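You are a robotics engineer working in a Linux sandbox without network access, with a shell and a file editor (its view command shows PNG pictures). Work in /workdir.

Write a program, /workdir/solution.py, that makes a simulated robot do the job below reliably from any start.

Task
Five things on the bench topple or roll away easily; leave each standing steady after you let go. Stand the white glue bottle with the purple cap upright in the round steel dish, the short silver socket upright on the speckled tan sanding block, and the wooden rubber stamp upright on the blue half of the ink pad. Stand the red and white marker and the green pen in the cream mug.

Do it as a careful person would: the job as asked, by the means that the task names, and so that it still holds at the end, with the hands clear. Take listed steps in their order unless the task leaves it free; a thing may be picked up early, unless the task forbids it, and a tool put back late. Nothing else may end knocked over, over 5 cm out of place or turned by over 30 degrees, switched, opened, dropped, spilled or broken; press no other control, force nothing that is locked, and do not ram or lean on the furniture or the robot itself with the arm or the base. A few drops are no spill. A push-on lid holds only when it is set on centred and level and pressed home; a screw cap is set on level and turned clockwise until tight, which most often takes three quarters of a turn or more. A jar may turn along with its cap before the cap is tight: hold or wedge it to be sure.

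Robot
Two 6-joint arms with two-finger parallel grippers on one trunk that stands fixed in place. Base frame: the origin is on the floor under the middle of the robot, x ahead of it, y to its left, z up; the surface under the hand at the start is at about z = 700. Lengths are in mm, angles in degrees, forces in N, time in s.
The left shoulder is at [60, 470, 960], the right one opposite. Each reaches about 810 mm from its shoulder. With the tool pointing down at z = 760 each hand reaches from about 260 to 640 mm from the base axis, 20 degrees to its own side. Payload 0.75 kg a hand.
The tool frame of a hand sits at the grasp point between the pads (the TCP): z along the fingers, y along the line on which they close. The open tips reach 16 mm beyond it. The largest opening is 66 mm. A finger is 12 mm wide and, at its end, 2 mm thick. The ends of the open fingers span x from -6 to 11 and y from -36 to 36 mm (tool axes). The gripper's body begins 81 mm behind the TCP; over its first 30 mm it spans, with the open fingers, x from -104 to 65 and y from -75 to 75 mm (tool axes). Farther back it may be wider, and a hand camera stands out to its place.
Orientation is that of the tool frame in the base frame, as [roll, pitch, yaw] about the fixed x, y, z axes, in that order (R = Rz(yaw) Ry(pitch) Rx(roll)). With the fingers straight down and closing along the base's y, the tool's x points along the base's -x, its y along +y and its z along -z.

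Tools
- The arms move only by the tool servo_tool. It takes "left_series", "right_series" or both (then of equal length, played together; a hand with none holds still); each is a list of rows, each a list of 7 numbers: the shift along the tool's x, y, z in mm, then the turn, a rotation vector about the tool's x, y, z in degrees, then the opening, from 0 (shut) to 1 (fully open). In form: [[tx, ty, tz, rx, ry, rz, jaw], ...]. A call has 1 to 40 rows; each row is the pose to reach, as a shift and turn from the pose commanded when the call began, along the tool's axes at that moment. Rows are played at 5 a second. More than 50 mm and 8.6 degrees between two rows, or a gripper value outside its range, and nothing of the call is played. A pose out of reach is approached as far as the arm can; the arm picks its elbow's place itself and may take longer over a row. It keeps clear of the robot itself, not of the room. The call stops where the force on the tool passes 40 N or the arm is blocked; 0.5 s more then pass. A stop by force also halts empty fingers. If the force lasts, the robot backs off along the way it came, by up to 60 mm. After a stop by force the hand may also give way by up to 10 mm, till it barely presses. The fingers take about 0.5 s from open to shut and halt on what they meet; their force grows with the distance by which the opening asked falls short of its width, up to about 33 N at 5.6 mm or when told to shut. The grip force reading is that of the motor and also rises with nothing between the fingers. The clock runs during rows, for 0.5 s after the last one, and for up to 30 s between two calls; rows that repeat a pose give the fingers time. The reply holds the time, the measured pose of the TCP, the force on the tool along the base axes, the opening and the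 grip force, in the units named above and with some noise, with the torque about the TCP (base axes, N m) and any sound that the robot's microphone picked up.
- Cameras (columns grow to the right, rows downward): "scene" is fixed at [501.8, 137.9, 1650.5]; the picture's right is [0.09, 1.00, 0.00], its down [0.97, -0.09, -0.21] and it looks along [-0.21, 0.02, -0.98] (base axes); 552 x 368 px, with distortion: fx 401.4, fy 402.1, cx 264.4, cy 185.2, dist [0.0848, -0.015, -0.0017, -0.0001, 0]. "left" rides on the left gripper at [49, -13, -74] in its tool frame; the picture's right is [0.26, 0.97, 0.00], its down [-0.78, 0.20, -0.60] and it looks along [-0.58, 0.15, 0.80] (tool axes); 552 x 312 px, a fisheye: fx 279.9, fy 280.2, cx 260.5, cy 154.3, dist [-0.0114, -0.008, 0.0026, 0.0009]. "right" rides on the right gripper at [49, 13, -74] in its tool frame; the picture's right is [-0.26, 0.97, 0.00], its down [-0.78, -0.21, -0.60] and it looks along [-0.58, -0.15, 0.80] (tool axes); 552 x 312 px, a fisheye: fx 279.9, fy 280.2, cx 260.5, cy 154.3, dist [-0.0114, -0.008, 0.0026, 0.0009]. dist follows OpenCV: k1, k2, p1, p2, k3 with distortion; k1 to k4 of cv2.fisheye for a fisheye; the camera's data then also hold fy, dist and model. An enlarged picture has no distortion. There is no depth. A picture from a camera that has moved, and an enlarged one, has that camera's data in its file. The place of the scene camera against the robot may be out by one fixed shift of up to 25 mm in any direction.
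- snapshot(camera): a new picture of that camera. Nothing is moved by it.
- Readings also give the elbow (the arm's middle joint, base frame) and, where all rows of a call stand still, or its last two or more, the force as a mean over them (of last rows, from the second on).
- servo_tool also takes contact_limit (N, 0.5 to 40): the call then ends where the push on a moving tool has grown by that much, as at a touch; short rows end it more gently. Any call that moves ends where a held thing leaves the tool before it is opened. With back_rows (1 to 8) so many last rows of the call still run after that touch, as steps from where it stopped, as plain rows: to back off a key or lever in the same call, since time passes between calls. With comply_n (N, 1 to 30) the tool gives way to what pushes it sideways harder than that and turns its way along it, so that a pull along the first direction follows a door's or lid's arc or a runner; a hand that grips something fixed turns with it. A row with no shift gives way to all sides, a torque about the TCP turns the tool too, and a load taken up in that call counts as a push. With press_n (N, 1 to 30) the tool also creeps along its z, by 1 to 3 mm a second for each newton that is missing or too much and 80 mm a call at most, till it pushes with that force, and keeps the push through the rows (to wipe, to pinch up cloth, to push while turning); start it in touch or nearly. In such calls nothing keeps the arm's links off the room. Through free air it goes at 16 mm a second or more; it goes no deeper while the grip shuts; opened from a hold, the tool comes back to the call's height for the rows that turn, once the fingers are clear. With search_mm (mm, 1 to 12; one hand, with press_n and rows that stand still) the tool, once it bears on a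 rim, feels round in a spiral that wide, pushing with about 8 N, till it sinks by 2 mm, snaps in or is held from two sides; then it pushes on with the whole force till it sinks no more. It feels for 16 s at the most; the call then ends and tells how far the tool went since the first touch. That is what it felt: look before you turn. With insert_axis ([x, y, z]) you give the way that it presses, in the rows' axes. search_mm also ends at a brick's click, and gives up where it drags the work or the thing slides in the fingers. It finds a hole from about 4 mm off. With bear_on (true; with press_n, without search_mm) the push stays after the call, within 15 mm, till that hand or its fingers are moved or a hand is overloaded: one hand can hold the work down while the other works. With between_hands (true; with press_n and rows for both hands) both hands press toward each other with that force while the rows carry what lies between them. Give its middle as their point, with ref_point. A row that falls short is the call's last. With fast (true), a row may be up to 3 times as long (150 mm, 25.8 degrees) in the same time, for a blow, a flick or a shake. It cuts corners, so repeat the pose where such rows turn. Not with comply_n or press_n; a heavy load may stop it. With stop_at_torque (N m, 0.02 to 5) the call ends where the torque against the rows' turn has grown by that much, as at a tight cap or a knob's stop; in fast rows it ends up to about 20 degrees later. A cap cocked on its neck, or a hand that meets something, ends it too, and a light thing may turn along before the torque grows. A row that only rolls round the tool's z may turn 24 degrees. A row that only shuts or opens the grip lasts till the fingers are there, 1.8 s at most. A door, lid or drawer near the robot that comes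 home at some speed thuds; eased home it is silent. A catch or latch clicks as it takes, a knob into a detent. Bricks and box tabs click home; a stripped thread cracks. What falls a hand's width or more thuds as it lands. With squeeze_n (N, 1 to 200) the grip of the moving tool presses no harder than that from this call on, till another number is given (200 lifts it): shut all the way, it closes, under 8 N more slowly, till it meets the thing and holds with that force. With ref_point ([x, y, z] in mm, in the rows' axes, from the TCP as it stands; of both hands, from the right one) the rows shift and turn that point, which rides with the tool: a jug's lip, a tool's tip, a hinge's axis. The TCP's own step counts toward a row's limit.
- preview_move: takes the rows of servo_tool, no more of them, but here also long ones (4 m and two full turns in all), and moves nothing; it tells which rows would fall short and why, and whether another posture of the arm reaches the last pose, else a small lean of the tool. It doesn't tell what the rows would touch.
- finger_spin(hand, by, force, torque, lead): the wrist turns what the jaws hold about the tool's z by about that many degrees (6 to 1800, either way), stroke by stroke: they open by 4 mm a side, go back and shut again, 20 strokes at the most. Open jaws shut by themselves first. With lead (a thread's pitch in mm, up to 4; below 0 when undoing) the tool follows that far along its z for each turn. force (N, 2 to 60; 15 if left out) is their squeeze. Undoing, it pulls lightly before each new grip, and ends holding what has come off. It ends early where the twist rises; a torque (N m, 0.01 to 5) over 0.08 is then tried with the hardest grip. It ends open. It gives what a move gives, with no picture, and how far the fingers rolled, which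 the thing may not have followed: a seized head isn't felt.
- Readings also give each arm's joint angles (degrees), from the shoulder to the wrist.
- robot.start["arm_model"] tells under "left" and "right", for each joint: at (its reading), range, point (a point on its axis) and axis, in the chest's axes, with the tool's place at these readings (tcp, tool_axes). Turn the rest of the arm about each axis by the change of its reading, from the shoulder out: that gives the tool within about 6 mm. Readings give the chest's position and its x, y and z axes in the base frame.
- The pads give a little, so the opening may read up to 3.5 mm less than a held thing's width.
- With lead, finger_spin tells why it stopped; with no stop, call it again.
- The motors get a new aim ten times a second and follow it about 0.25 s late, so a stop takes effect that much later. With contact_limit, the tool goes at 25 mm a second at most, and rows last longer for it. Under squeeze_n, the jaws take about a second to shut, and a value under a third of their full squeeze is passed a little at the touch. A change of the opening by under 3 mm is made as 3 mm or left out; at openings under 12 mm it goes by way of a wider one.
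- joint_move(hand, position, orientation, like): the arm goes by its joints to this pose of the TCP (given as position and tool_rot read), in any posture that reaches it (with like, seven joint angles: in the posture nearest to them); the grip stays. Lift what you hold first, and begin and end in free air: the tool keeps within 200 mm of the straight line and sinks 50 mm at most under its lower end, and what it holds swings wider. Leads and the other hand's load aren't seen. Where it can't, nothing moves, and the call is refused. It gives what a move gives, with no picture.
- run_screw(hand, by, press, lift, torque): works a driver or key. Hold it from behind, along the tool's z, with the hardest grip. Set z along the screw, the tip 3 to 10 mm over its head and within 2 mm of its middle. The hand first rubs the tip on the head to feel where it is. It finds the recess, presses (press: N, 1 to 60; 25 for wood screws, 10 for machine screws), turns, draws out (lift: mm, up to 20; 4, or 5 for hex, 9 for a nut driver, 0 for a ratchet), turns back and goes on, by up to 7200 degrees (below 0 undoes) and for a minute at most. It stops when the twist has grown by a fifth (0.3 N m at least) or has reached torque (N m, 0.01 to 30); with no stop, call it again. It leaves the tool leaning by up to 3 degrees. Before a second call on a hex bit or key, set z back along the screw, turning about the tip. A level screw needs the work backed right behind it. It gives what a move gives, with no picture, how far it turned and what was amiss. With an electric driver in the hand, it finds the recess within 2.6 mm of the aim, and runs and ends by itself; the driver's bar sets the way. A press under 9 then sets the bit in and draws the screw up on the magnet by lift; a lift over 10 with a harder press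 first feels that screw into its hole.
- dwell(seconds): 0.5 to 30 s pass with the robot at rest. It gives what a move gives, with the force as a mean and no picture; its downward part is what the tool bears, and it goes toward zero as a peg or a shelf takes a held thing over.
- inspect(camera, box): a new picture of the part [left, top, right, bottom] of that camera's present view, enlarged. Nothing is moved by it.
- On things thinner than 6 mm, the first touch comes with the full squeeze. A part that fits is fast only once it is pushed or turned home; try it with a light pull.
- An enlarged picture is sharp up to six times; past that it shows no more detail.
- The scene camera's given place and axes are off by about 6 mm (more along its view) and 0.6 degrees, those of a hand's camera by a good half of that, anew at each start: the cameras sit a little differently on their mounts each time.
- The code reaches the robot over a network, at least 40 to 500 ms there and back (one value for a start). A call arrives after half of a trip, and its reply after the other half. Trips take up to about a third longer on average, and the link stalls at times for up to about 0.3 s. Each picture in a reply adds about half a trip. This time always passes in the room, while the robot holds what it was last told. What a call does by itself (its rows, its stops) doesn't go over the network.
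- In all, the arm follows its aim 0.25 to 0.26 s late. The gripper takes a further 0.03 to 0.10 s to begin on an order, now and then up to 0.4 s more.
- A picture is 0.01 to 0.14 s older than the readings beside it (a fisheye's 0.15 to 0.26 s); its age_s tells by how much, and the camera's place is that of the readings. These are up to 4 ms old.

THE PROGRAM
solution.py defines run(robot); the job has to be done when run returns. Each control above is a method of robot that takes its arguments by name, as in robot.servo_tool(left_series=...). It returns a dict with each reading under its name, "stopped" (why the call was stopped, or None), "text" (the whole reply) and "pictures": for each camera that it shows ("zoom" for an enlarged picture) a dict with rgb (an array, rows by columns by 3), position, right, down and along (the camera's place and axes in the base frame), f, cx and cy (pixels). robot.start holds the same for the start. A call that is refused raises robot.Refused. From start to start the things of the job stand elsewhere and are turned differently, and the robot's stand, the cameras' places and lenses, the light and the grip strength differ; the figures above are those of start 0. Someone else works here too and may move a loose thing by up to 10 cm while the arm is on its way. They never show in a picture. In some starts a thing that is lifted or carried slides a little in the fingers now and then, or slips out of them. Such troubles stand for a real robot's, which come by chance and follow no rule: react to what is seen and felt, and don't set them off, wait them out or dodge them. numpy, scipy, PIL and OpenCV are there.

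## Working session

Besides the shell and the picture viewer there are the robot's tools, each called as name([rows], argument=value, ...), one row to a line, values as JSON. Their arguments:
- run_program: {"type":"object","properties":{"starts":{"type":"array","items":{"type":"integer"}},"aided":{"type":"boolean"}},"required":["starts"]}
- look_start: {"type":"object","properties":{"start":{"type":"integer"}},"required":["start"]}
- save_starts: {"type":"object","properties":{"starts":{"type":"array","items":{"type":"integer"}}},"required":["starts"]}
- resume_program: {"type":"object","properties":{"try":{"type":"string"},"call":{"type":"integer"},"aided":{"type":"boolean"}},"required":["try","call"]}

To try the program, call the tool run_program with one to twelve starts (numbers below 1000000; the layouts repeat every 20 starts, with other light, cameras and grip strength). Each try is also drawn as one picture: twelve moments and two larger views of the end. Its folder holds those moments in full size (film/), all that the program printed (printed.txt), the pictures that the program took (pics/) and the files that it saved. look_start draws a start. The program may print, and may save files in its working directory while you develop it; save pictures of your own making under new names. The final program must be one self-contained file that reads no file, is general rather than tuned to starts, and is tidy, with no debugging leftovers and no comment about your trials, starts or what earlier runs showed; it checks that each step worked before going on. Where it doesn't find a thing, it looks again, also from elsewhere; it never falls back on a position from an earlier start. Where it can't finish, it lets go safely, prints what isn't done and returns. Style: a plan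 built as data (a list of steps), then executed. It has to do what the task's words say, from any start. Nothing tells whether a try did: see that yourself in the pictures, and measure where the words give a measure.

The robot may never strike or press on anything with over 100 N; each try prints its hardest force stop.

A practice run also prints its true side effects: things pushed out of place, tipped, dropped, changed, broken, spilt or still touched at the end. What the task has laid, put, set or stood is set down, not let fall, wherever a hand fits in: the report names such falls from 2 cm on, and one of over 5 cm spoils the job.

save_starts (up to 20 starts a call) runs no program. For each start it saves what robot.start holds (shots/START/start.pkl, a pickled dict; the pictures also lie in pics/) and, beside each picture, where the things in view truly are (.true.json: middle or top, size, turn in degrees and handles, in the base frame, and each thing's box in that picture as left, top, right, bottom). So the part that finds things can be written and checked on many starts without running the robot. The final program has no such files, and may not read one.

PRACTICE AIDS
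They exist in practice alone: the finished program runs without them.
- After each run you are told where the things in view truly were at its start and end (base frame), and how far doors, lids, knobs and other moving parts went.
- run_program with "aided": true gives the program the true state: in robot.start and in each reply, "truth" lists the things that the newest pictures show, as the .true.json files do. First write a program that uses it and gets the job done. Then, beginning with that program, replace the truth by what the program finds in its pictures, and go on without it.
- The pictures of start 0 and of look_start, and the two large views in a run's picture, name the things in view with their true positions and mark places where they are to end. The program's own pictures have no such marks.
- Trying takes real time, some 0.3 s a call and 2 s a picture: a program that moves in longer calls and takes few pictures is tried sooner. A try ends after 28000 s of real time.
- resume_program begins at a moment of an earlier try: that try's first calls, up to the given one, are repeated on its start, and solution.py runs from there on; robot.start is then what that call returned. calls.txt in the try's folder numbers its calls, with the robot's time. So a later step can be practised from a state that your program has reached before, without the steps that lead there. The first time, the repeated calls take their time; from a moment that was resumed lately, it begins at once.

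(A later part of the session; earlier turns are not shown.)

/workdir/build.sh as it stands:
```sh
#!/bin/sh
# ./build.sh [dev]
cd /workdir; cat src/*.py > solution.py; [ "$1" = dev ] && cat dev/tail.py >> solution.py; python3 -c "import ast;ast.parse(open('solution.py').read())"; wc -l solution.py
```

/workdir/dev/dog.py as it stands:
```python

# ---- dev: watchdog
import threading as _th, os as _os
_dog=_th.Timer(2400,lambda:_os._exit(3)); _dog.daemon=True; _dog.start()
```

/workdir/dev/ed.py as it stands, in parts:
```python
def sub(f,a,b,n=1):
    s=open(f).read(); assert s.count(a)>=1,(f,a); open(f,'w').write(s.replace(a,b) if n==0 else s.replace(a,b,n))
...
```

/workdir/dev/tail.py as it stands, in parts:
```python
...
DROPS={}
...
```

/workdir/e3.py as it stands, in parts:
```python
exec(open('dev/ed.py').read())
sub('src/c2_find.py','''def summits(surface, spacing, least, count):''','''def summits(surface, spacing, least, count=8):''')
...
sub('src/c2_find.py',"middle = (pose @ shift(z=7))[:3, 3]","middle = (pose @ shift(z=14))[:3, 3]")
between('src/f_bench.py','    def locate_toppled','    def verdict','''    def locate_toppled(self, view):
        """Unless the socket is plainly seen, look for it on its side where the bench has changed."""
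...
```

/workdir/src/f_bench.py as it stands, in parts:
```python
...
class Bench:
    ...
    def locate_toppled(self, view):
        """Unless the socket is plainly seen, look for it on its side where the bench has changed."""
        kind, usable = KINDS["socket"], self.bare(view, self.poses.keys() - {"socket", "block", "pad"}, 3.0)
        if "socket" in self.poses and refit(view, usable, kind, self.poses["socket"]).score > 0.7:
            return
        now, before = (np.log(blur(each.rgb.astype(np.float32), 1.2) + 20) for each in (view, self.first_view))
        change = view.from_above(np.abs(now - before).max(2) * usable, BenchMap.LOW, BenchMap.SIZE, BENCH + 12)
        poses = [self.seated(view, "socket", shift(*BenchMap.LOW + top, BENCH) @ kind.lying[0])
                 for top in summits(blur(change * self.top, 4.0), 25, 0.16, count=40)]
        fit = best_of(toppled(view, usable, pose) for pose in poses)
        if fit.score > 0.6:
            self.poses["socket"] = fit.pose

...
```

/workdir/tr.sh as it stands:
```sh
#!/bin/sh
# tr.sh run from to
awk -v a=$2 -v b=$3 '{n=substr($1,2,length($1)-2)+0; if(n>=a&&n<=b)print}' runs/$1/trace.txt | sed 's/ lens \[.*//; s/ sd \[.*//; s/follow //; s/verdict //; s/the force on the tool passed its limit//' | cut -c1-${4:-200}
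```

```bash
cd /workdir && python3 - <<'E'
exec(open('dev/ed.py').read())
sub('src/f_bench.py','25, 0.16, count=40)]','25, 0.2, count=40)]')
sub('src/f_bench.py','''        if fit.score > 0.6:
            self.poses["socket"] = fit.pose''','''        if fit.score > 0.65:
            self.poses["socket"] = fit.pose''')
E
grep -n "0.2, count\|> 0.65" src/f_bench.py; sed -n 1,400p runs/026_start79/trace.txt | awk -F']' '{n=substr($1,2)+0; if(n>=55&&n<=100) print}' | cut -c1-200; cat runs/026_start79/printed.txt; cat src/e_arm.py
```

```text
209:                 for top in summits(blur(change * self.top, 4.0), 25, 0.2, count=40)]
211:        if fit.score > 0.65:
232:        if fit.shown > 0.8 and score > 0.65 and view.depth(points).mean() < 300:
[58] survey pad[393 211 707] block[548 -31 715] mug[423 48 748] dish[551 -194 721] stamp[583 96 738] marker[380 -164 709] pen[263 98 705] socket[402 -94 714] bottle[559 -193 802]
[58] plan_move socket->block right cost 1.6 tilt 34>34 q [60 48 89 -46 44 113] [43 56 64 -7 26 17]
[59] set_fingers 48 -> 47.9
[61] follow r p40 at [351 -79 800] miss [-1.4 1.0 0.0] dq [0.13 -0.10 0.11 0.15 -0.23 -0.43] h [-1 1 -1 -1 -1 1] gap 47.9 F [-8 -14 5]
[62] believe True [2.1 -0.8 1.5 -0.6 -0.5 -0.3] sd [0.4 0.5 0.5] lens [-6.1 -2.8 5.3]
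[62] verdict socket hand True score 0.88 shown 1.00 d [-0.1 0.2 0.0]
[63] follow r p12 at [374 -86 766] miss [-0.7 0.2 -0.2] dq [0.15 0.10 -0.10 -0.05 0.26 0.19] h [-1 1 -1 -1 -1 1] gap 47.9 F [-8 -13 6]
[64] believe True [0.0 -0.0 -0.2 -0.1 0.0 -0.1] sd [0.4 0.5 0.5] lens [-6.1 -2.8 5.3]
[64] verdict socket hand True score 0.75 shown 1.00 d [0.1 -0.1 0.0]
[65] verdict pad scene True score 0.88 shown 0.66 d [0.0 0.6 0.0]
[65] verdict block scene True score 0.87 shown 1.00 d [0.0 0.0 0.0]
[65] verdict dish scene True score 0.84 shown 0.61 d [0.0 -0.0 0.0]
[65] verdict stamp scene True score 0.87 shown 1.00 d [0.0 0.3 0.0]
[65] verdict marker scene True score 0.71 shown 0.55 d [-1.9 1.6 0.0]
[65] verdict pen scene True score 0.73 shown 1.00 d [0.0 0.3 0.0]
[65] verdict bottle scene None score 0.15 shown 0.00 d [-2.2 4.7 0.0]
[66] follow r p12 at [390 -90 744] miss [1.0 0.7 0.7] dq [-0.04 -0.00 -0.10 -0.20 -0.06 0.31] h [-1 1 -1 -1 -1 1] gap 47.9 F [-7 -10 7]
[67] believe True [0.4 1.6 1.2 -0.3 0.5 -0.4] sd [0.4 0.8 0.5] lens [-6.1 -2.8 5.3]
[67] verdict socket hand True score 0.68 shown 1.00 d [-0.2 -0.1 0.0]
[68] follow r p12 at [401 -94 725] miss [-0.7 -0.4 0.1] dq [-0.02 -0.20 0.34 0.01 -0.30 0.27] h [-1 1 -1 -1 -1 1] gap 47.9 F [-9 -13 8]
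[69] believe True [-0.4 -0.7 -0.8 0.2 -0.4 0.5] sd [1.1 3.2 2.1] lens [-6.1 -2.8 5.3]
[69] verdict socket hand True score 0.55 shown 1.00 d [0.4 -0.0 0.0]
[70] set_fingers 15 -> 24.7
[71] set_fingers 0.0 -> 24.7
[72] follow r p12 touch at [402 -92 739] miss [0.1 -0.1 -0.1] dq [-0.08 0.07 -0.29 0.62 0.25 -0.56] h [-1 -1 1 1 1 -1] gap 24.7 F [8 14 -12]
[73] believe True [-0.4 -0.4 -0.3 0.1 -0.0 -0.0] sd [0.8 0.9 1.0] lens [-6.1 -2.8 5.3]
[74] verdict pad scene True score 0.87 shown 0.66 d [0.3 0.3 0.0]
[74] verdict block scene True score 0.87 shown 0.97 d [0.0 0.3 0.0]
[74] verdict dish scene True score 0.82 shown 0.68 d [-0.4 0.1 0.0]
[74] verdict stamp scene True score 0.87 shown 1.00 d [0.3 0.0 0.0]
[74] verdict marker scene True score 0.59 shown 0.49 d [-3.4 3.4 0.0]
[74] verdict pen scene True score 0.73 shown 1.00 d [0.0 0.0 0.0]
[74] verdict bottle scene None score 0.18 shown 0.00 d [4.3 -3.4 0.0]
[75] STOPPED stopped in row 6 (right hand): the held thing left the tool; the commanded pose is now the measured one
[75] felt [-0.0 4.7 -0.9] z 769.5
[75] follow EXC Setback('the socket slipped out of the fingers')
[76] set_fingers 20.0 -> 20.1
[77] follow r p40 at [400 -98 784] miss [-2.1 -4.1 -15.7] dq [-0.02 1.69 0.36 -0.47 -0.65 0.39] h [-1 -1 1 1 1 -1] gap 20.1 F [8 13 -10]
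[79] follow r p40 at [60 -282 1074] miss [1.8 -1.6 -2.9] dq [-1.71 0.53 0.22 1.14 0.52 -2.57] h [1 -1 1 1 1 -1] gap 20.1 F [-1 11 7]
[87] spot socket 0.32 0.95 [356 -139 714] z1.00
[87] survey pad[393 211 707] block[548 -31 715] mug[423 48 748] dish[551 -194 721] stamp[583 96 738] marker[380 -164 709] pen[263 98 705] bottle[559 -193 802]
[88] follow r p40 at [471 -131 954] miss [-1.6 1.7 2.7] dq [0.42 -0.33 0.01 -0.49 0.02 0.06] h [-1 1 -1 1 -1 -1] gap 20.1 F [-16 -11 -2]
[89] believe True [1.6 -0.2 -1.5 0.4 -0.1 0.0] sd [0.7 0.6 0.6] lens [-6.1 -2.8 5.3]
[89] spot socket 0.34 1.00 [833 442 714] z1.00
[90] follow r p40 at [486 -98 951] miss [1.4 3.3 -0.3] dq [0.16 0.90 -1.52 -0.00 0.79 -0.20] h [1 1 -1 -1 1 1] gap 20.1 F [-6 -5 2]
[91] believe True [-0.1 -0.3 0.1 0.1 -0.0 -0.0] sd [0.7 0.6 0.6] lens [-6.1 -2.8 5.3]
[91] spot socket 0.32 1.00 [830 435 714] z1.00
[92] follow r p40 at [335 -100 953] miss [1.1 1.2 2.3] dq [-0.10 0.03 -0.46 0.20 0.21 -0.27] h [1 -1 1 -1 -1 1] gap 20.1 F [13 15 0]
[93] believe True [0.2 -0.6 0.2 -0.0 -0.1 0.1] sd [0.5 0.4 0.6] lens [-6.1 -2.8 5.3]
[93] spot socket 0.39 1.00 [866 434 714] z1.00
[94] follow r p40 at [445 -251 950] miss [1.0 -1.6 -0.7] dq [-0.20 -0.09 0.31 -0.12 -0.47 0.28] h [-1 -1 1 -1 -1 1] gap 20.1 F [15 10 1]
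[95] believe True [0.2 1.0 -0.6 -0.2 -0.0 0.0] sd [0.5 0.8 0.5] lens [-6.1 -2.8 5.3]
[95] spot socket 0.17 0.51 [878 7 714] z1.00
[96] follow r p40 at [353 -214 976] miss [-1.5 0.5 0.6] dq [0.05 -0.30 0.28 0.31 -0.20 -0.18] h [1 -1 -1 1 1 1] gap 20.1 F [0 -1 -10]
[97] believe True [-0.2 0.2 0.7 -0.2 -0.1 0.1] sd [0.4 0.8 0.3] lens [-6.1 -2.8 5.3]
[97] spot socket 0.31 0.99 [357 -138 714] z1.00
[98] follow r p40 at [220 -40 978] miss [0.7 0.6 2.6] dq [-0.15 -0.13 -0.30 0.22 0.14 -0.34] h [1 1 -1 1 1 -1] gap 20.1 F [-6 -18 -3]
[99] believe True [-0.5 -1.1 1.1 0.1 0.0 -0.0] sd [0.7 0.5 0.7] lens [-6.1 -2.8 5.3]
[99] spot socket 0.28 1.00 [522 -149 728] z1.00
[100] follow r p40 at [219 -243 973] miss [-0.2 -1.9 -1.6] dq [-0.09 -0.06 0.37 -0.15 -0.06 -0.04] h [-1 -1 1 -1 -1 -1] gap 20.1 F [8 13 3]
socket to block: the socket slipped out of the fingers
socket to block: can't find the socket
socket to block: can't find the socket
socket to block: can't find the socket
not done: the socket isn't standing on or in the block
calls 396 time 908.3 real 1379
# --------------------------------------------------------------------------------------- arm

FULL_GAP = 66.0
FULL_SQUEEZE, LIGHT_SQUEEZE = 200, 10
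DOWN = turn(y=180)
FINGERTIP = np.array([4.0, 0.0, 16.0])
# joint angle minus its command: a sag and a friction, each a constant plus a share of the torque
SAG = np.array([[0, 0.085, -0.355, 0, 0, 0], [0, 0.157, 0.196, 0.3, 0.3, 0]])
FRICTION = np.array([[0.16, 0.486, 0.2, 0.2, 0.27, 0.19], [0, 0.087, 0.07, 0, 0, 0]])
SOFTNESS = np.array([0.25, 0.36, 0.21])    # of the first three joints, in degrees per N m
STRETCHED = 68.0    # below this elbow angle, shoulder and elbow friction together read as nearly 40 N
TOUCH = 3.8         # a torque (N m) against the shoulder that is more than its friction
LEAST_STEP = np.array([0.04, 0.04, 0.05, 0.15, 0.15, 0.3])
# what sets the true hand off from its reading: the map's shift and turn, joint offsets, joint flex
ERROR_SIZE = np.array([15, 15, 6, 0.6, 0.6, 0.6, 0.8, 0.8, 0.8, 2.5, 2.5, 2.5, 0, 0.12, 0.15, 0.5, 0.5, 0])
ERROR_DRIFT = np.repeat([0.4, 0, 0.02, 0.05, 0, 0], 3)     # how these change for each 8 degrees of joint travel


def finger(gap, side):
    """The corners of a finger in the tool frame."""
    rows = ((16, (-0.8, 8.9), (0, 2.3)), (-14, (-11.4, 14.75), (2.9, 15.7)), (-55, (-26, 28), (6, 27)))
    return np.array([(x, side * (gap / 2 + y), z) for z, xs, ys in rows for x in xs for y in ys])


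def hand_balls(gap):
    """Balls (x, y, z, radius) that fill the hand, the fingers first."""
    fingers = [(x, side * (gap / 2 + y), z, radius) for side in (-1, 1) for x, y, z, radius in (
        (4, 2, 11, 5.5), (3, 4, 2, 8), (2, 8, -11, 12), (1, 12, -27, 16), (-10, 15, -48, 17), (12, 15, -48, 17))]
    body = [(0, y, -90, 24) for y in (-54, -27, 0, 27, 54)]
    body += [(0, side * (gap / 2 + 10), -68, 23) for side in (-1, 1)]
    body += [(-9, 0, -118, 38), (-50, 0, -127, 20), (-87, -8, -118, 32), (-87, 8, -118, 32), (48, 0, -88, 23),
             (0, 0, -160, 36), (0, 0, -200, 45)]
    return np.array(fingers + body, float)


class Arm:
    """One arm: where its hand truly is, and how to bring it to a pose in spite of its soft joints."""

    def __init__(self, robot, side):
        self.robot, self.side = robot, side
        self.sign = 1 if side == "left" else -1
        self.shoulder = np.array([60.0, 470.0 * self.sign, 960.0])
        self.rest = shift(45, 280 * self.sign, 1080) @ turn(z=-95 * self.sign) @ DOWN
        self.error, self.doubt = np.zeros(18), np.diag(ERROR_SIZE ** 2)
        self.heading, self.trim = np.zeros(6), np.zeros((3, 6))
        self.held, self.hold, self.may_swing = None, None, False
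        self.opening, self.squeeze = FULL_GAP, FULL_SQUEEZE
        self.note(robot.start)
        self.commanded = self.reading
        self.mount = np.linalg.inv(self.reading) @ camera_pose(robot.start["pictures"][side])
        self.lens, self.finger_views, self.last_seen = self.mount, [], None

    def note(self, reply):
        self.reading = shift(*reply[f"{self.side}_position"])
        self.reading[:3, :3] = Rotation.from_euler("xyz", reply[f"{self.side}_tool_rot"], degrees=True).as_matrix()
        self.gap = reply[f"{self.side}_finger_gap"]
        self.force = reply.get(f"{self.side}_mean force", reply[f"{self.side}_ft_force"])

    @property
    def joints(self):
        return inverse(self.shoulder, self.reading)

    @property
    def pose(self):
        return self.true_pose(self.joints, self.error)

    def torque(self, q):
        return gravity(self.shoulder, q, KINDS[self.held].load if self.held else 0.0)

    @staticmethod
    def base(error):
        """The robot's base frame in the frame of the map."""
        pivot = shift(400, 0, BENCH)
        return nudged(pivot, error[:6]) @ np.linalg.inv(pivot)

    def true_pose(self, q, error):
        return self.base(error) @ forward(self.shoulder, q + error[6:12] + error[12:] * self.torque(q))[0]

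    def joints_for(self, T):
        q = inverse(self.shoulder, np.linalg.inv(self.base(self.error)) @ T) - self.error[6:12]
        return q - self.error[12:] * self.torque(q)

    def balls(self, q, gap):
        """Centres and radii of balls that fill the hand and the forearm at these joint angles."""
        hand = hand_balls(gap)
        points = carried(self.base(self.error), forward(self.shoulder, q)[1])
        share = np.linspace(0, 0.8, 5)[:, None]
        forearm = points[..., 2:3, :] * (1 - share) + points[..., 3:4, :] * share
        centres = np.concatenate([carried(self.true_pose(q, self.error), hand[:, :3]), forearm], -2)
        return centres, np.r_[hand[:, 3], np.full(5, 45.0)]

    def cover(self, view):
        """Close the pixels of the scene camera's view that this arm and its load may hide."""
        centres, radii = self.balls(self.joints, self.gap)
        margin = 30.0 if self.last_seen is None else 8.0
        for pixel, size in zip(view.project(centres), (radii + margin) * view.f / view.depth(centres)):
            cv2.circle(view.open, pixel.round().astype(int), int(size), 0, -1)
        view.paint(view.open, np.vstack([self.shoulder, centres[-5:]]), 0, 55 + margin)
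        self.cover_load(view, self.pose)

    def cover_load(self, view, tool):
        if self.held:
            for _, points in KINDS[self.held].parts:
                view.paint(view.open, carried(tool @ self.hold, points), 0, 5.0)

    # ---- seeing

    def look(self, bench_map):
        """The view of the hand's camera, put in its true place by the bench's grain; None if that fails."""
        picture = self.robot.inspect(camera=self.side, box=[80, 0, 440, 240])["pictures"]["zoom"]
        self.reading = camera_pose(picture) @ np.linalg.inv(self.mount)
        if not self.held and len(self.finger_views) < 3:
            self.finger_views.append((picture, self.gap))
            self.place_lens()
        q, tool = self.joints, self.pose
        if self.last_seen is not None:
            self.doubt += np.diag(ERROR_DRIFT ** 2) * (0.5 + np.abs(q - self.last_seen).sum() / 8)
        view = view_of(picture, tool @ self.lens)
        for side in (-1, 1):
            view.paint(view.open, carried(tool, finger(self.gap, side)), 0, 2.0)
        if self.held and not KINDS[self.held].rings:
            self.watch_load(view, tool)
        self.cover_load(view, tool)
        guess = view.pose
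        for reach in (70,) if self.last_seen is None else (25, 60):
            noise = bench_map.register(view, view.open, reach)
            if noise is not None and self.believe(q, guess, view.pose, noise):
                view.pose = self.pose @ self.lens
                return view
            view.pose = guess
        return None

    def watch_load(self, view, tool):
        """Follow the held thing if it has slid down or, taken lying, has swung between the fingers."""
        kind, pose = KINDS[self.held], tool @ self.hold
        hinge = tool @ shift(*FINGERTIP - 5 * UP) @ turn(x=90)
        if self.may_swing:
            swings = {angle: hinge @ turn(z=angle) @ np.linalg.inv(hinge) @ pose for angle in range(-84, 85, 6)}
            gains = {angle: evidence(view, kind, swung) for angle, swung in swings.items()}
            angle, width = max(gains, key=gains.get), kind.width * view.f / view.depth(hinge[:3, 3])
            if gains[angle] > max(gains[-6], gains[0], gains[6]) + 0.25 * width ** 2:
                self.hold = np.linalg.inv(tool) @ swings[angle]
        else:
            fit = best_near(view, view.open, kind, pose, 1.0, hinge=hinge)
            slid = best_of(best_near(view, view.open, kind, shift(z=-drop) @ pose, 0.6, hinge=hinge)
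                           for drop in range(4, 24, 3))
            if slid.score > max(fit.score + 0.06, 0.55):
                self.hold = np.linalg.inv(tool) @ slid.pose

    def believe(self, q, guess, seen, noise):
        """Take in where the camera was seen to be, unless that is too far from the guess."""
        slope = np.array([twist(guess, self.true_pose(q, self.error + step) @ self.lens)
                          for step in 0.01 * np.eye(18)]).T / 0.01
        surprise = twist(guess, seen)
        spread = slope @ self.doubt @ slope.T + noise + np.diag([0.3] * 3 + [0.05] * 3) ** 2
        if surprise @ np.linalg.solve(spread, surprise) > 150:
            return False
        gain = self.doubt @ slope.T @ np.linalg.inv(spread)
        self.error = self.error + gain @ surprise
        self.doubt = self.doubt - gain @ slope @ self.doubt
        self.last_seen = q
        return True

    def place_lens(self):
        """Find how the camera sits on its mount from the outlines of the dark fingertips."""
        outlines = []
        for picture, gap in self.finger_views:
            points, outward = [], []
            for side in (-1, 1):
                corners = finger(gap, side)
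                for a, b, count in ((7, 3, 8), (2, 0, 5), (0, 4, 8)):
                    points.append(np.linspace(corners[a], corners[b], count + 2)[1:-1])
                    x, y = np.diff(view_of(picture, self.mount).project(corners[[a, b]]), axis=0)[0]
                    outward += [side * np.array([-y, x]) / np.hypot(x, y)] * count
            level = blur(np.log(picture["rgb"].max(2) + np.float32(30)), 0.8)
            outlines.append((view_of(picture, self.mount), level, np.vstack(points), np.array(outward)))
        best = np.zeros(3)
        for step, count, across in ((1.0, 10, 4.0), (0.4, 4, 2.5), (0.15, 4, 1.5)):
            shifts = best + grid(*[step * np.arange(-count, count + 1)] * 3)
            score = -1e-4 * (shifts ** 2).sum(1)
            for view, level, points, outward in outlines:
                pixels = view.project(points - shifts[:, None])
                outside, inside = (cv2.remap(level, np.float32(pixels + way * across * outward), None,
                                             cv2.INTER_LINEAR) for way in (1, -1))
                score += np.tanh((outside - inside) / 0.5).mean(1)
            best = shifts[score.argmax()]
        self.lens = shift(*best) @ self.mount

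    # ---- moving

    def command_for(self, q, heading):
        """The pose to command so that the joints, each going its way or slack, stop at q."""
        torque = self.torque(q)
        lag = (SAG[0] + SAG[1] * torque - heading * (FRICTION[0] + FRICTION[1] * np.abs(torque))
               + self.trim[heading.astype(int), range(6)])
        return forward(self.shoulder, q - lag)[0]

    def felt(self):
        """The torques (N m) from outside on the first three joints, friction included, as the force reads."""
        _, points, axes = forward(self.shoulder, self.joints)
        return np.cross(axes[:3], points[3] - points[:3]) @ self.force / 1000

    def command_after_stop(self):
        """The pose that the motors pull toward, told by the force that they read."""
        q = self.joints
        give = np.r_[SOFTNESS * self.felt() - (0, 0.25, 0.1), 0, 0, 0]
        return forward(self.shoulder, q - SAG[0] - SAG[1] * gravity(self.shoulder, q, 0.0) - give)[0]

    def play(self, commands, openings):
        """Send tool poses and finger gaps as rows; a stop or a lost load is a setback."""
        for first in range(0, len(commands), 40):
            moves = np.linalg.inv(self.commanded) @ np.array(commands[first:first + 40])
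            rows = np.c_[moves[:, :3, 3], Rotation.from_matrix(moves[:, :3, :3]).as_rotvec(degrees=True),
                         np.clip(openings[first:first + 40], 0, FULL_GAP) / FULL_GAP]
            reply = self.robot.servo_tool(**{f"{self.side}_series": rows.tolist()}, squeeze_n=self.squeeze)
            self.note(reply)
            trouble = reply["stopped"] or next((key for key in reply if "out of reach" in key), None)
            self.commanded = self.command_after_stop() if trouble else self.commanded @ moves[-1]
            if self.held and self.gap < 0.5 * KINDS[self.held].width:
                trouble, self.held = f"the {self.held} slipped out of the fingers", None
            if trouble and (self.held or "left the tool" not in trouble):
                raise Setback(trouble.split(";")[0])

    def stairs(self, start, end):
        """Commands that move shoulder and elbow by turns, the lifting one first, with the other slack."""
        first, second = (1, 2) if self.heading[1] < 0 else (2, 1)
        stops = np.linspace(start, end, int(abs(end[1] - start[1]) / 1.2) + 2)
        for before, after in zip(stops, stops[1:]):
            for q, slack in ((np.where(np.arange(6) == second, before, after), second), (after, first)):
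                yield from [self.command_for(q, self.heading * (np.arange(6) != slack))] * 2

    def follow(self, path, pace, free=True):
        """Go along joint angles, by at most pace mm a row. A move through free air teaches the friction."""
        q = self.joints
        path = np.vstack([q, path])
        steps = np.maximum(np.linalg.norm(np.diff(forward(self.shoulder, path)[0][:, :3, 3], axis=0), axis=1),
                           np.abs(np.diff(path, axis=0)).sum(1) * 3.5)
        gone = np.r_[0, np.cumsum(steps)]
        phase = np.linspace(0, 1, int(1.6 * gone[-1] / pace) + 3)[1:]
        marks = gone[-1] * (phase - 0.6 * np.sin(2 * np.pi * phase) / (2 * np.pi))
        commands = [self.commanded]
        for aim in np.array([np.interp(marks, gone, angles) for angles in path.T]).T:
            moves = np.abs(aim - q) > LEAST_STEP
            self.heading = np.where(moves, np.sign(aim - q), self.heading)
            by_turns = aim[2] < STRETCHED and self.heading[1] * self.heading[2] < 0
            for command in self.stairs(q, aim) if by_turns else [self.command_for(aim, self.heading)]:
                commands += list(line(commands[-1], command, 45.0, 8.0)[1:])
            q = np.where(moves, aim, q)
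        commands = commands[1:] + commands[-1:] * 2
        self.play(commands, [self.opening] * len(commands))
        if free:
            miss = np.clip(self.joints - path[-1], -0.6, 0.6)
            self.trim += 0.35 * miss
            self.trim[self.heading.astype(int), range(6)] += 0.45 * miss
            self.trim = self.trim.clip(-1.2, 1.2)

    def glide(self, T, pace=12.0, free=True):
        """Go straight to a pose."""
        path = self.joints_for(line(self.pose, T))
        if joint_room(path).min() < -5:
            raise Setback("a pose is out of the arm's reach")
        self.follow(path[1:], pace, free)

    def settle(self, T, tolerance):
        """Go straight to a pose, and make good what the joints' friction leaves over."""
        for _ in range(4):
            self.glide(T)
            miss = np.linalg.norm(twist(self.pose, T)[:3])
            if miss > 12:
                raise Setback("something is in the hand's way")
            if miss < tolerance:
                return

    def touch_down(self, T, depth):
        """Lower the hand by the shoulder, in small steps, till it stalls on a surface, and ease off.
        Give its height over a pose, or None if it met nothing down to some depth under that."""
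        start, q = self.pose, self.joints
        _, points, axes = forward(self.shoulder, q)
        way = np.cross(axes[1], points[3] - points[1])
        weight = (self.torque(q) - gravity(self.shoulder, q, 0.0))[1]
        heights, met = [start[2, 3] - T[2, 3]] * 2, False
        for drop in np.arange(3, heights[0] + depth + 20, 3):
            aim = self.joints_for(shift(*-drop * way / way[2]) @ start)
            aim[2] = q[2]
            self.heading = np.sign(aim - q) * (np.abs(aim - q) > LEAST_STEP)
            self.play([self.command_for(aim, self.heading)] * 3, [self.opening] * 3)
            heights.append(self.pose[2, 3] - T[2, 3])
            met = heights[-3] - heights[-1] < 3.5 and weight - self.felt()[1] > TOUCH
            if met or heights[-1] < -depth:
                break
        self.heading = np.zeros(6)
        self.play([self.command_for(self.joints, self.heading)] * 2, [self.opening] * 2)
        return heights[-1] if met else None

    def set_fingers(self, opening, pace):
        """Bring the fingers to a gap, by pace mm a row; at 0 they squeeze what they meet."""
        openings = list(spaced(self.gap, opening, pace)[1:]) + [opening] * 3
        self.opening = opening
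        self.play([self.commanded] * len(openings), openings)

    def go_to_rest(self):
        """Go to the resting pose by the robot's own joint move, which also renews the commanded pose."""
        angles = Rotation.from_matrix(self.rest[:3, :3]).as_euler("xyz", degrees=True)
        self.note(self.robot.joint_move(hand=self.side, position=self.rest[:3, 3].tolist(),
                                        orientation=angles.tolist()))
        self.commanded, self.heading, self.trim = self.rest, np.zeros(6), self.trim.clip(-0.2, 0.2)
```

```bash
cd /workdir && cat dev/only.py; echo ----; cat dev/lay.py; echo ----; cat ts.sh pm.sh
```

```text
import sys as _sys
ONLY=("bottle",)
PLAN_=list(PLAN); _done=Bench.is_done
def _is(b,n,w): return _done(b,n,w) or (n not in ONLY and _sys._getframe(1).f_code.co_name in('<listcomp>','run') and 'step' in _sys._getframe(1).f_locals)
Bench.is_done=_is
----

# ---- dev: lay the socket down at several places and look at it
KINDS['socket'].lying=(laid(11.5,28),); KINDS['socket'].rests=[np.eye(4),laid(11.5,28)]
_verdict=Bench.verdict
Bench.verdict=lambda b,v,n: (True if n=='socket' and b.poses[n][2,2]<0.9 else _verdict(b,v,n))
def _run(robot):
    rng=np.random.default_rng(int(abs(robot.start['right_position'][1]*10)))
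    arms=[Arm(robot,s) for s in('left','right')]
    for arm in sorted(arms,key=lambda a:-abs(a.reading[1,3])): arm.go_to_rest()
    bench=Bench(robot,arms); bench.survey()
    for k in range(3):
        pose=bench.poses['socket']; move=None
        for _ in range(8):
            near=pose[:2,3]+rng.normal(0,90,2); near[0]=np.clip(near[0],280,500)
            frames=free_spots(bench,'socket',near)[0]
            if k==2: frames=np.array([bench.poses['block']@shift(rng.uniform(-20,20),0,30)@turn(z=a) for a in range(0,360,30)])
            frames=np.roll(frames,rng.integers(12),0)[:3]@turn(z=rng.uniform(0,30))
            move=best_move(bench,'socket',pose,None,frames@laid(11.5,28))
            if move: break
        if not move: continue
        try:
            pick(bench,'socket',move); lift_off(bench,move.arm); put(bench,move.arm,None,move.goal)
        finally: withdraw(bench,move.arm)
        _tr('LAID',_f(middle_of('socket',bench.poses['socket'])),_f(bench.poses['socket'][:3,2],2))
        bench.scene_view(); _LOG[-1][2].update(laid=bench.poses['socket'],poses=dict(bench.poses))
    raise SystemError('data only')
----
#!/bin/sh
# ts.sh run from to : short trace
./tr.sh $1 $2 $3 400 | grep -v "scene None\|scene True\|believe True\|felt\|set_fingers" | sed 's/ dq \[[^]]*\]//; s/ h \[[^]]*\]//; s/ miss \[[^]]*\]//; s/ gap [0-9.]*//; s/ F \[.*//; s/survey .*/survey/; s/ shown / /; s/ score / /' | cut -c1-${4:-120} | tr '\n' ';'; echo
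#!/bin/sh
# pm.sh prefix : planned moves per run, and sudden falls of things
for d in runs/$1*; do printf "%s: " ${d#runs/}; grep -h "plan_move" $d/trace.txt | awk '{printf "%s%s(%s %s) ", ($3=="EXC"?"!":""), $3, substr($4,1,1), $6}' | sed 's/bottle->dish/B/g; s/socket->block/So/g; s/stamp->pad/St/g; s/marker->mug/M/g; s/pen->mug/P/g'; grep -h TRUTH $d/trace.txt | awk -F'[][ ]+' '{for(i=1;i<=NF;i++) if($i=="->"){ if ($(i-1)-$(i+3)>14) printf "FALL %s ",$0}}'; echo; done
```

```bash
cd /workdir && ./build.sh dev && cat dev/only.py dev/dog.py >> solution.py && cat >> solution.py <<'E'
ONLY=("socket",)
_run0=run
def run(robot):
    rng=np.random.default_rng(int(abs(robot.start['right_position'][1]*10)+abs(robot.start['left_position'][0]*10)))
    DROPS['socket']=rng.uniform(0.15,0.85)
    _run0(robot)
E
python3 -c "import ast;ast.parse(open('/workdir/solution.py').read())"
```

```text
1865 solution.py
```

run_program(starts=[95,96,97,98,99,100,101,102], aided=true)

```text
start 95: the program ran to its end; ended at 190 s after 89 calls; force stops 0; side effects: none; picture: runs/030_start95/film.png
truly, at the start (base frame, mm): glue bottle middle [279.0, -335.0, 787.0], turned 1.0 degrees; screw dish top [500.0, -240.0, 714.0], turned -90.0 degrees; 19 mm socket middle [388.0, -256.0, 714.0], turned -87.0 degrees; sanding block middle [550.0, -100.0, 715.0], turned -90.0 degrees; rubber stamp middle [547.0, 28.0, 739.0], turned 64.0 degrees; ink pad top [474.0, 175.0, 714.0], turned 118.0 degrees; marker pen middle [268.0, -150.0, 709.0], turned 138.0 degrees; mug middle [378.0, -7.0, 747.0], turned 105.0 degrees; pen middle [248.0, -3.0, 705.0], turned 54.0 degrees; spray bottle trigger middle [494.0, -466.0, 925.0], turned to -0.0 degrees (shut 0.0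, open 20.0); steel parts dish middle [500.0, -240.0, 721.0], turned -90.0 degrees; spare plate screw middle [493.0, -342.0, 704.0], turned -70.0 degrees; spray bottle middle [530.0, -460.0, 835.0], turned 10.0 degrees; spare plate screw middle [478.0, -404.0, 704.0], turned 170.0 degrees; spare plate screw middle [524.0, -358.0, 704.0], turned 40.0 degrees; ink pad middle [442.0, 158.0, 708.0], turned 118.0 degrees
truly, at the end (base frame, mm): glue bottle middle [279.0, -335.0, 787.0], turned 1.0 degrees; screw dish top [500.0, -240.0, 714.0], turned -90.0 degrees; 19 mm socket middle [552.0, -101.0, 744.0], turned 29.0 degrees; sanding block middle [550.0, -100.0, 715.0], turned -90.0 degrees; rubber stamp middle [547.0, 28.0, 739.0], turned 64.0 degrees; ink pad top [474.0, 175.0, 714.0], turned 118.0 degrees; marker pen middle [268.0, -150.0, 709.0], turned 138.0 degrees; mug middle [378.0, -7.0, 747.0], turned 105.0 degrees; pen middle [248.0, -3.0, 705.0], turned 54.0 degrees
truly, parts that move: spray bottle trigger turns from 0 (shut) to 20 (open) degrees: -0 at the start, -0 to -0 on the way, -0 at the end; spare castor wheel turns from 0 (shut) to 360 (open) degrees: -0 at the start, -0 to -0 on the way, -0 at the end; parts drawer slides from 0 (shut) to 330 (open) mm: 0 at the start, 0 to 0 on the way, 0 at the end
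socket to block: the socket slipped out of the fingers
done: all five things stand in their places
calls 89 time 186.2 real 287

start 96: the program ran to its end; ended at 655 s after 257 calls; force stops 0; side effects: socket tipped; socket was dropped, not set down; picture: runs/030_start96/film.png
truly, at the start (base frame, mm): glue bottle middle [323.0, -65.0, 787.0], turned 107.0 degrees; screw dish top [550.0, 10.0, 714.0], turned -90.0 degrees; 19 mm socket middle [399.0, 135.0, 714.0], turned -86.0 degrees; sanding block middle [600.0, 150.0, 715.0], turned -90.0 degrees; rubber stamp middle [607.0, 281.0, 739.0], turned -125.0 degrees; ink pad top [393.0, 367.0, 714.0], turned -126.0 degrees; marker pen middle [293.0, 58.0, 709.0], turned 69.0 degrees; mug middle [488.0, 170.0, 747.0], turned 0.0 degrees; pen middle [279.0, 319.0, 705.0], turned -84.0 degrees; steel parts dish middle [550.0, 10.0, 721.0], turned -90.0 degrees; ink pad middle [422.0, 346.0, 708.0], turned -126.0 degrees; spare plate screw middle [544.0, -92.0, 704.0], turned -70.0 degrees; spare plate screw middle [528.0, -154.0, 704.0], turned 170.0 degrees; spray bottle middle [580.0, -210.0, 835.0], turned 10.0 degrees; spare plate screw middle [574.0, -108.0, 704.0], turned 40.0 degrees; parts drawer middle [417.0, 80.0, 591.0], slid to 0.0 (shut 0.0, open 330.0)
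truly, at the end (base frame, mm): glue bottle middle [323.0, -65.0, 787.0], turned 107.0 degrees; screw dish top [550.0, 10.0, 714.0], turned -90.0 degrees; 19 mm socket middle [599.0, 149.0, 744.0], turned -132.0 degrees; sanding block middle [601.0, 150.0, 715.0], turned -90.0 degrees; rubber stamp middle [607.0, 281.0, 739.0], turned -125.0 degrees; ink pad top [393.0, 367.0, 714.0], turned -126.0 degrees; marker pen middle [293.0, 58.0, 709.0], turned 69.0 degrees; mug middle [516.0, 231.0, 747.0], turned -2.0 degrees; pen middle [279.0, 319.0, 705.0], turned -84.0 degrees
truly, parts that move: parts drawer slides from 0 (shut) to 330 (open) mm: 0 at the start, 0 to 0 on the way, 0 at the end; spare castor wheel turns from 0 (shut) to 360 (open) degrees: -0 at the start, -0 to -0 on the way, -0 at the end; spray bottle trigger turns from 0 (shut) to 20 (open) degrees: -0 at the start, -0 to -0 on the way, -0 at the end
socket to block: the socket slipped out of the fingers
socket to block: the socket isn't where it was
socket to block: the fingers closed to 9 mm, not on the socket
socket to block: the fingers closed to 0 mm, not on the socket
socket to block: the socket isn't where it was
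done: all five things stand in their places
calls 257 time 651.5 real 915

start 97: the program ran to its end; ended at 94 s after 42 calls; force stops 0; side effects: none; picture: runs/030_start97/film.png
truly, at the start (base frame, mm): glue bottle middle [231.0, -384.0, 787.0], turned -1.0 degrees; screw dish top [500.0, -340.0, 714.0], turned -90.0 degrees; 19 mm socket middle [489.0, -181.0, 714.0], turned -155.0 degrees; sanding block middle [550.0, -200.0, 715.0], turned -90.0 degrees; rubber stamp middle [569.0, -83.0, 739.0], turned -34.0 degrees; ink pad top [445.0, 57.0, 714.0], turned -15.0 degrees; marker pen middle [233.0, -278.0, 709.0], turned -60.0 degrees; mug middle [385.0, -159.0, 747.0], turned -17.0 degrees; pen middle [255.0, -37.0, 705.0], turned 111.0 degrees; spray bottle trigger middle [494.0, -566.0, 925.0], turned to -0.0 degrees (shut 0.0, open 20.0); ink pad middle [454.0, 92.0, 708.0], turned -15.0 degrees; steel parts dish middle [500.0, -340.0, 721.0], turned -90.0 degrees; spray bottle middle [530.0, -560.0, 835.0], turned 10.0 degrees; spare plate screw middle [494.0, -442.0, 704.0], turned -70.0 degrees
truly, at the end (base frame, mm): glue bottle middle [231.0, -384.0, 787.0], turned -1.0 degrees; screw dish top [500.0, -340.0, 714.0], turned -90.0 degrees; 19 mm socket middle [540.0, -198.0, 744.0], turned 79.0 degrees; sanding block middle [550.0, -200.0, 715.0], turned -90.0 degrees; rubber stamp middle [569.0, -83.0, 739.0], turned -34.0 degrees; ink pad top [445.0, 57.0, 714.0], turned -15.0 degrees; marker pen middle [233.0, -278.0, 709.0], turned -60.0 degrees; mug middle [385.0, -159.0, 747.0], turned -17.0 degrees; pen middle [255.0, -37.0, 705.0], turned 111.0 degrees
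truly, parts that move: spray bottle trigger turns from 0 (shut) to 20 (open) degrees: -0 at the start, -0 to -0 on the way, -0 at the end; parts drawer slides from 0 (shut) to 330 (open) mm: 0 at the start, 0 to 0 on the way, 0 at the end
socket to block: the socket slipped out of the fingers
done: all five things stand in their places
calls 42 time 93.2 real 152

start 98: the program ran to its end; ended at 336 s after 104 calls; force stops 0; side effects: socket tipped; socket was dropped, not set down; picture: runs/030_start98/film.png
truly, at the start (base frame, mm): glue bottle middle [340.0, -342.0, 787.0], turned 131.0 degrees; screw dish top [500.0, -240.0, 714.0], turned -90.0 degrees; 19 mm socket middle [372.0, -168.0, 714.0], turned -9.0 degrees; sanding block middle [550.0, -100.0, 715.0], turned -90.0 degrees; rubber stamp middle [482.0, -18.0, 739.0], turned 74.0 degrees; ink pad top [287.0, 182.0, 714.0], turned -103.0 degrees; marker pen middle [245.0, -203.0, 709.0], turned -142.0 degrees; mug middle [375.0, -75.0, 747.0], turned 100.0 degrees; pen middle [267.0, -74.0, 705.0], turned -118.0 degrees; spray bottle middle [530.0, -460.0, 835.0], turned 10.0 degrees; ink pad middle [322.0, 174.0, 708.0], turned -103.0 degrees; spare plate screw middle [494.0, -342.0, 704.0], turned -70.0 degrees; spare plate screw middle [478.0, -404.0, 704.0], turned 170.0 degrees; steel parts dish middle [500.0, -240.0, 721.0], turned -90.0 degrees; spare plate screw middle [524.0, -358.0, 704.0], turned 40.0 degrees; spare castor wheel middle [612.0, -395.0, 724.0], turned to -0.0 degrees (shut 0.0, open 360.0)
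truly, at the end (base frame, mm): glue bottle middle [340.0, -342.0, 787.0], turned 131.0 degrees; screw dish top [500.0, -240.0, 714.0], turned -90.0 degrees; 19 mm socket middle [255.0, -238.0, 711.0], turned -134.0 degrees; sanding block middle [550.0, -100.0, 715.0], turned -90.0 degrees; rubber stamp middle [482.0, -18.0, 739.0], turned 74.0 degrees; ink pad top [287.0, 182.0, 714.0], turned -103.0 degrees; marker pen middle [239.0, -195.0, 708.0], turned -142.0 degrees; mug middle [375.0, -75.0, 747.0], turned 100.0 degrees; pen middle [267.0, -74.0, 705.0], turned -118.0 degrees
truly, parts that move: spare castor wheel turns from 0 (shut) to 360 (open) degrees: -0 at the start, -0 to -0 on the way, -0 at the end; parts drawer slides from 0 (shut) to 330 (open) mm: 0 at the start, 0 to 0 on the way, 0 at the end
socket to block: the socket slipped out of the fingers
socket to block: no arm has a clear way to do it
socket to block: no arm has a clear way to do it
socket to block: no arm has a clear way to do it
socket to block: no arm has a clear way to do it
socket to block: no arm has a clear way to do it
socket to block: no arm has a clear way to do it
socket to block: no arm has a clear way to do it
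socket to block: no arm has a clear way to do it
not done: the socket isn't standing on or in the block
calls 104 time 79.8 real 722

start 99: the program ran to its end; ended at 100 s after 38 calls; force stops 0; side effects: socket was dropped, not set down; picture: runs/030_start99/film.png
truly, at the start (base frame, mm): glue bottle middle [288.0, -280.0, 787.0], turned -22.0 degrees; screw dish top [550.0, -190.0, 714.0], turned -90.0 degrees; 19 mm socket middle [399.0, -90.0, 714.0], turned -57.0 degrees; sanding block middle [546.0, -27.0, 715.0], turned -114.0 degrees; rubber stamp middle [578.0, 101.0, 739.0], turned -79.0 degrees; ink pad top [389.0, 215.0, 714.0], turned -59.0 degrees; marker pen middle [376.0, -162.0, 709.0], turned -5.0 degrees; mug middle [409.0, 67.0, 747.0], turned 123.0 degrees; pen middle [260.0, 102.0, 705.0], turned 85.0 degrees; spray bottle trigger middle [544.0, -416.0, 925.0], turned to -0.0 degrees (shut 0.0, open 20.0); ink pad middle [420.0, 234.0, 708.0], turned -59.0 degrees; spray bottle middle [580.0, -410.0, 835.0], turned 10.0 degrees; steel parts dish middle [550.0, -190.0, 721.0], turned -90.0 degrees; spare plate screw middle [543.0, -292.0, 704.0], turned -70.0 degrees; spare plate screw middle [528.0, -354.0, 704.0], turned 170.0 degrees; spare plate screw middle [574.0, -308.0, 704.0], turned 40.0 degrees
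truly, at the end (base frame, mm): glue bottle middle [288.0, -280.0, 787.0], turned -22.0 degrees; screw dish top [550.0, -190.0, 714.0], turned -90.0 degrees; 19 mm socket middle [535.0, -31.0, 744.0], turned -26.0 degrees; sanding block middle [546.0, -27.0, 715.0], turned -114.0 degrees; rubber stamp middle [578.0, 101.0, 739.0], turned -79.0 degrees; ink pad top [389.0, 215.0, 714.0], turned -59.0 degrees; marker pen middle [376.0, -162.0, 709.0], turned -5.0 degrees; mug middle [409.0, 67.0, 747.0], turned 123.0 degrees; pen middle [260.0, 102.0, 705.0], turned 85.0 degrees
truly, parts that move: spray bottle trigger turns from 0 (shut) to 20 (open) degrees: -0 at the start, -0 to -0 on the way, -0 at the end; parts drawer slides from 0 (shut) to 330 (open) mm: 0 at the start, 0 to 0 on the way, 0 at the end
socket to block: the socket slipped out of the fingers
done: all five things stand in their places
calls 38 time 97.1 real 157

start 100: the program ran to its end; ended at 279 s after 98 calls; force stops 0; side effects: socket was dropped, not set down; picture: runs/030_start100/film.png
truly, at the start (base frame, mm): glue bottle middle [369.0, -38.0, 787.0], turned -178.0 degrees; screw dish top [550.0, 10.0, 714.0], turned -90.0 degrees; 19 mm socket middle [386.0, 184.0, 714.0], turned 153.0 degrees; sanding block middle [600.0, 150.0, 715.0], turned -90.0 degrees; rubber stamp middle [604.0, 279.0, 739.0], turned -121.0 degrees; ink pad top [392.0, 383.0, 714.0], turned -120.0 degrees; marker pen middle [309.0, 90.0, 709.0], turned -107.0 degrees; mug middle [488.0, 170.0, 747.0], turned 0.0 degrees; pen middle [288.0, 251.0, 705.0], turned 99.0 degrees; steel parts dish middle [550.0, 10.0, 721.0], turned -90.0 degrees; spare plate screw middle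 [544.0, -92.0, 704.0], turned -70.0 degrees; spray bottle middle [580.0, -210.0, 835.0], turned 10.0 degrees; spare plate screw middle [528.0, -154.0, 704.0], turned 170.0 degrees; ink pad middle [423.0, 365.0, 708.0], turned -120.0 degrees; spare plate screw middle [574.0, -108.0, 704.0], turned 40.0 degrees; parts drawer middle [417.0, 80.0, 591.0], slid to 0.0 (shut 0.0, open 330.0)
truly, at the end (base frame, mm): glue bottle middle [369.0, -38.0, 787.0], turned -178.0 degrees; screw dish top [550.0, 10.0, 714.0], turned -90.0 degrees; 19 mm socket middle [599.0, 166.0, 744.0], turned 143.0 degrees; sanding block middle [600.0, 150.0, 715.0], turned -90.0 degrees; rubber stamp middle [604.0, 279.0, 739.0], turned -121.0 degrees; ink pad top [392.0, 383.0, 714.0], turned -120.0 degrees; marker pen middle [309.0, 90.0, 709.0], turned -107.0 degrees; mug middle [488.0, 170.0, 747.0], turned 0.0 degrees; pen middle [288.0, 251.0, 705.0], turned 99.0 degrees
truly, parts that move: parts drawer slides from 0 (shut) to 330 (open) mm: 0 at the start, 0 to 0 on the way, 0 at the end; spare castor wheel turns from 0 (shut) to 360 (open) degrees: -0 at the start, -0 to -0 on the way, -0 at the end
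socket to block: the socket slipped out of the fingers
done: all five things stand in their places
calls 98 time 273.1 real 369

start 101: the program ran to its end; ended at 119 s after 43 calls; force stops 0; side effects: none; picture: runs/030_start101/film.png
truly, at the start (base frame, mm): glue bottle middle [311.0, -70.0, 787.0], turned -16.0 degrees; screw dish top [550.0, 10.0, 714.0], turned -90.0 degrees; 19 mm socket middle [425.0, 84.0, 714.0], turned 132.0 degrees; sanding block middle [600.0, 150.0, 715.0], turned -90.0 degrees; rubber stamp middle [574.0, 282.0, 739.0], turned 23.0 degrees; ink pad top [467.0, 419.0, 714.0], turned -86.0 degrees; marker pen middle [309.0, 42.0, 709.0], turned 82.0 degrees; mug middle [470.0, 191.0, 747.0], turned 168.0 degrees; pen middle [294.0, 270.0, 705.0], turned -72.0 degrees; spray bottle trigger middle [544.0, -216.0, 925.0], turned to -0.0 degrees (shut 0.0, open 20.0); steel parts dish middle [550.0, 10.0, 721.0], turned -90.0 degrees; spare plate screw middle [544.0, -92.0, 704.0], turned -70.0 degrees; spray bottle middle [580.0, -210.0, 835.0], turned 10.0 degrees; spare plate screw middle [528.0, -154.0, 704.0], turned 170.0 degrees; spare plate screw middle [574.0, -108.0, 704.0], turned 40.0 degrees; ink pad middle [503.0, 421.0, 708.0], turned -86.0 degrees
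truly, at the end (base frame, mm): glue bottle middle [311.0, -70.0, 787.0], turned -16.0 degrees; screw dish top [550.0, 10.0, 714.0], turned -90.0 degrees; 19 mm socket middle [589.0, 140.0, 744.0], turned 87.0 degrees; sanding block middle [600.0, 150.0, 715.0], turned -90.0 degrees; rubber stamp middle [574.0, 282.0, 739.0], turned 23.0 degrees; ink pad top [467.0, 419.0, 714.0], turned -86.0 degrees; marker pen middle [309.0, 42.0, 709.0], turned 82.0 degrees; mug middle [470.0, 191.0, 747.0], turned 168.0 degrees; pen middle [294.0, 270.0, 705.0], turned -72.0 degrees
truly, parts that move: spray bottle trigger turns from 0 (shut) to 20 (open) degrees: -0 at the start, -0 to -0 on the way, -0 at the end; parts drawer slides from 0 (shut) to 330 (open) mm: 0 at the start, 0 to 0 on the way, 0 at the end; spare castor wheel turns from 0 (shut) to 360 (open) degrees: -0 at the start, -0 to -0 on the way, -0 at the end
socket to block: the socket slipped out of the fingers
done: all five things stand in their places
calls 43 time 116.0 real 189

start 102: the program ran to its end; ended at 443 s after 178 calls; force stops 0; side effects: socket tipped; socket was dropped, not set down; picture: runs/030_start102/film.png
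truly, at the start (base frame, mm): glue bottle middle [355.0, -84.0, 787.0], turned -157.0 degrees; screw dish top [500.0, -40.0, 714.0], turned -90.0 degrees; 19 mm socket middle [321.0, 33.0, 714.0], turned 127.0 degrees; sanding block middle [550.0, 100.0, 715.0], turned -90.0 degrees; rubber stamp middle [572.0, 227.0, 739.0], turned 44.0 degrees; ink pad top [459.0, 226.0, 714.0], turned 23.0 degrees; marker pen middle [279.0, 131.0, 709.0], turned -158.0 degrees; mug middle [438.0, 120.0, 747.0], turned 0.0 degrees; pen middle [279.0, 308.0, 705.0], turned 5.0 degrees; spray bottle trigger middle [494.0, -266.0, 925.0], turned to -0.0 degrees (shut 0.0, open 20.0); steel parts dish middle [500.0, -40.0, 721.0], turned -90.0 degrees; spare plate screw middle [494.0, -142.0, 704.0], turned -70.0 degrees; spray bottle middle [530.0, -260.0, 835.0], turned 10.0 degrees; spare plate screw middle [478.0, -204.0, 704.0], turned 170.0 degrees; spare plate screw middle [524.0, -158.0, 704.0], turned 40.0 degrees; ink pad middle [445.0, 259.0, 708.0], turned 23.0 degrees
truly, at the end (base frame, mm): glue bottle middle [355.0, -84.0, 787.0], turned -157.0 degrees; screw dish top [500.0, -40.0, 714.0], turned -90.0 degrees; 19 mm socket middle [569.0, 26.0, 711.0], turned 83.0 degrees; sanding block middle [550.0, 100.0, 715.0], turned -90.0 degrees; rubber stamp middle [572.0, 227.0, 739.0], turned 44.0 degrees; ink pad top [459.0, 226.0, 714.0], turned 23.0 degrees; marker pen middle [279.0, 131.0, 709.0], turned -158.0 degrees; mug middle [438.0, 120.0, 747.0], turned 0.0 degrees; pen middle [279.0, 308.0, 705.0], turned 5.0 degrees
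truly, parts that move: spray bottle trigger turns from 0 (shut) to 20 (open) degrees: -0 at the start, -0 to -0 on the way, -0 at the end; spare castor wheel turns from 0 (shut) to 360 (open) degrees: -0 at the start, -0 to -0 on the way, -0 at the end; parts drawer slides from 0 (shut) to 330 (open) mm: 0 at the start, 0 to 0 on the way, 0 at the end; gas lift column slides from 0 (shut) to 100 (open) mm: 69.2 at the start, 69.2 to 69.2 on the way, 69.2 at the end; tool drawer slides from 0 (shut) to 330 (open) mm: 0 at the start, 0 to 0 on the way, 0 at the end; gas lift socket turns from 0 (shut) to 12 (open) degrees: -0 at the start, -0 to -0 on the way, -0 at the end; lever keeper screw turns from 0 (shut) to 1080 (open) degrees: 0 at the start, 0 to 0 on the way, 0 at the end; keeper tab washer turns from 0 (shut) to 180 (open) degrees: -0 at the start, -0 to -0 on the way, -0 at the end
socket to block: the socket slipped out of the fingers
socket to block: can't find the socket
socket to block: can't find the socket
socket to block: can't find the socket
not done: the socket isn't standing on or in the block
calls 178 time 441.5 real 653
```

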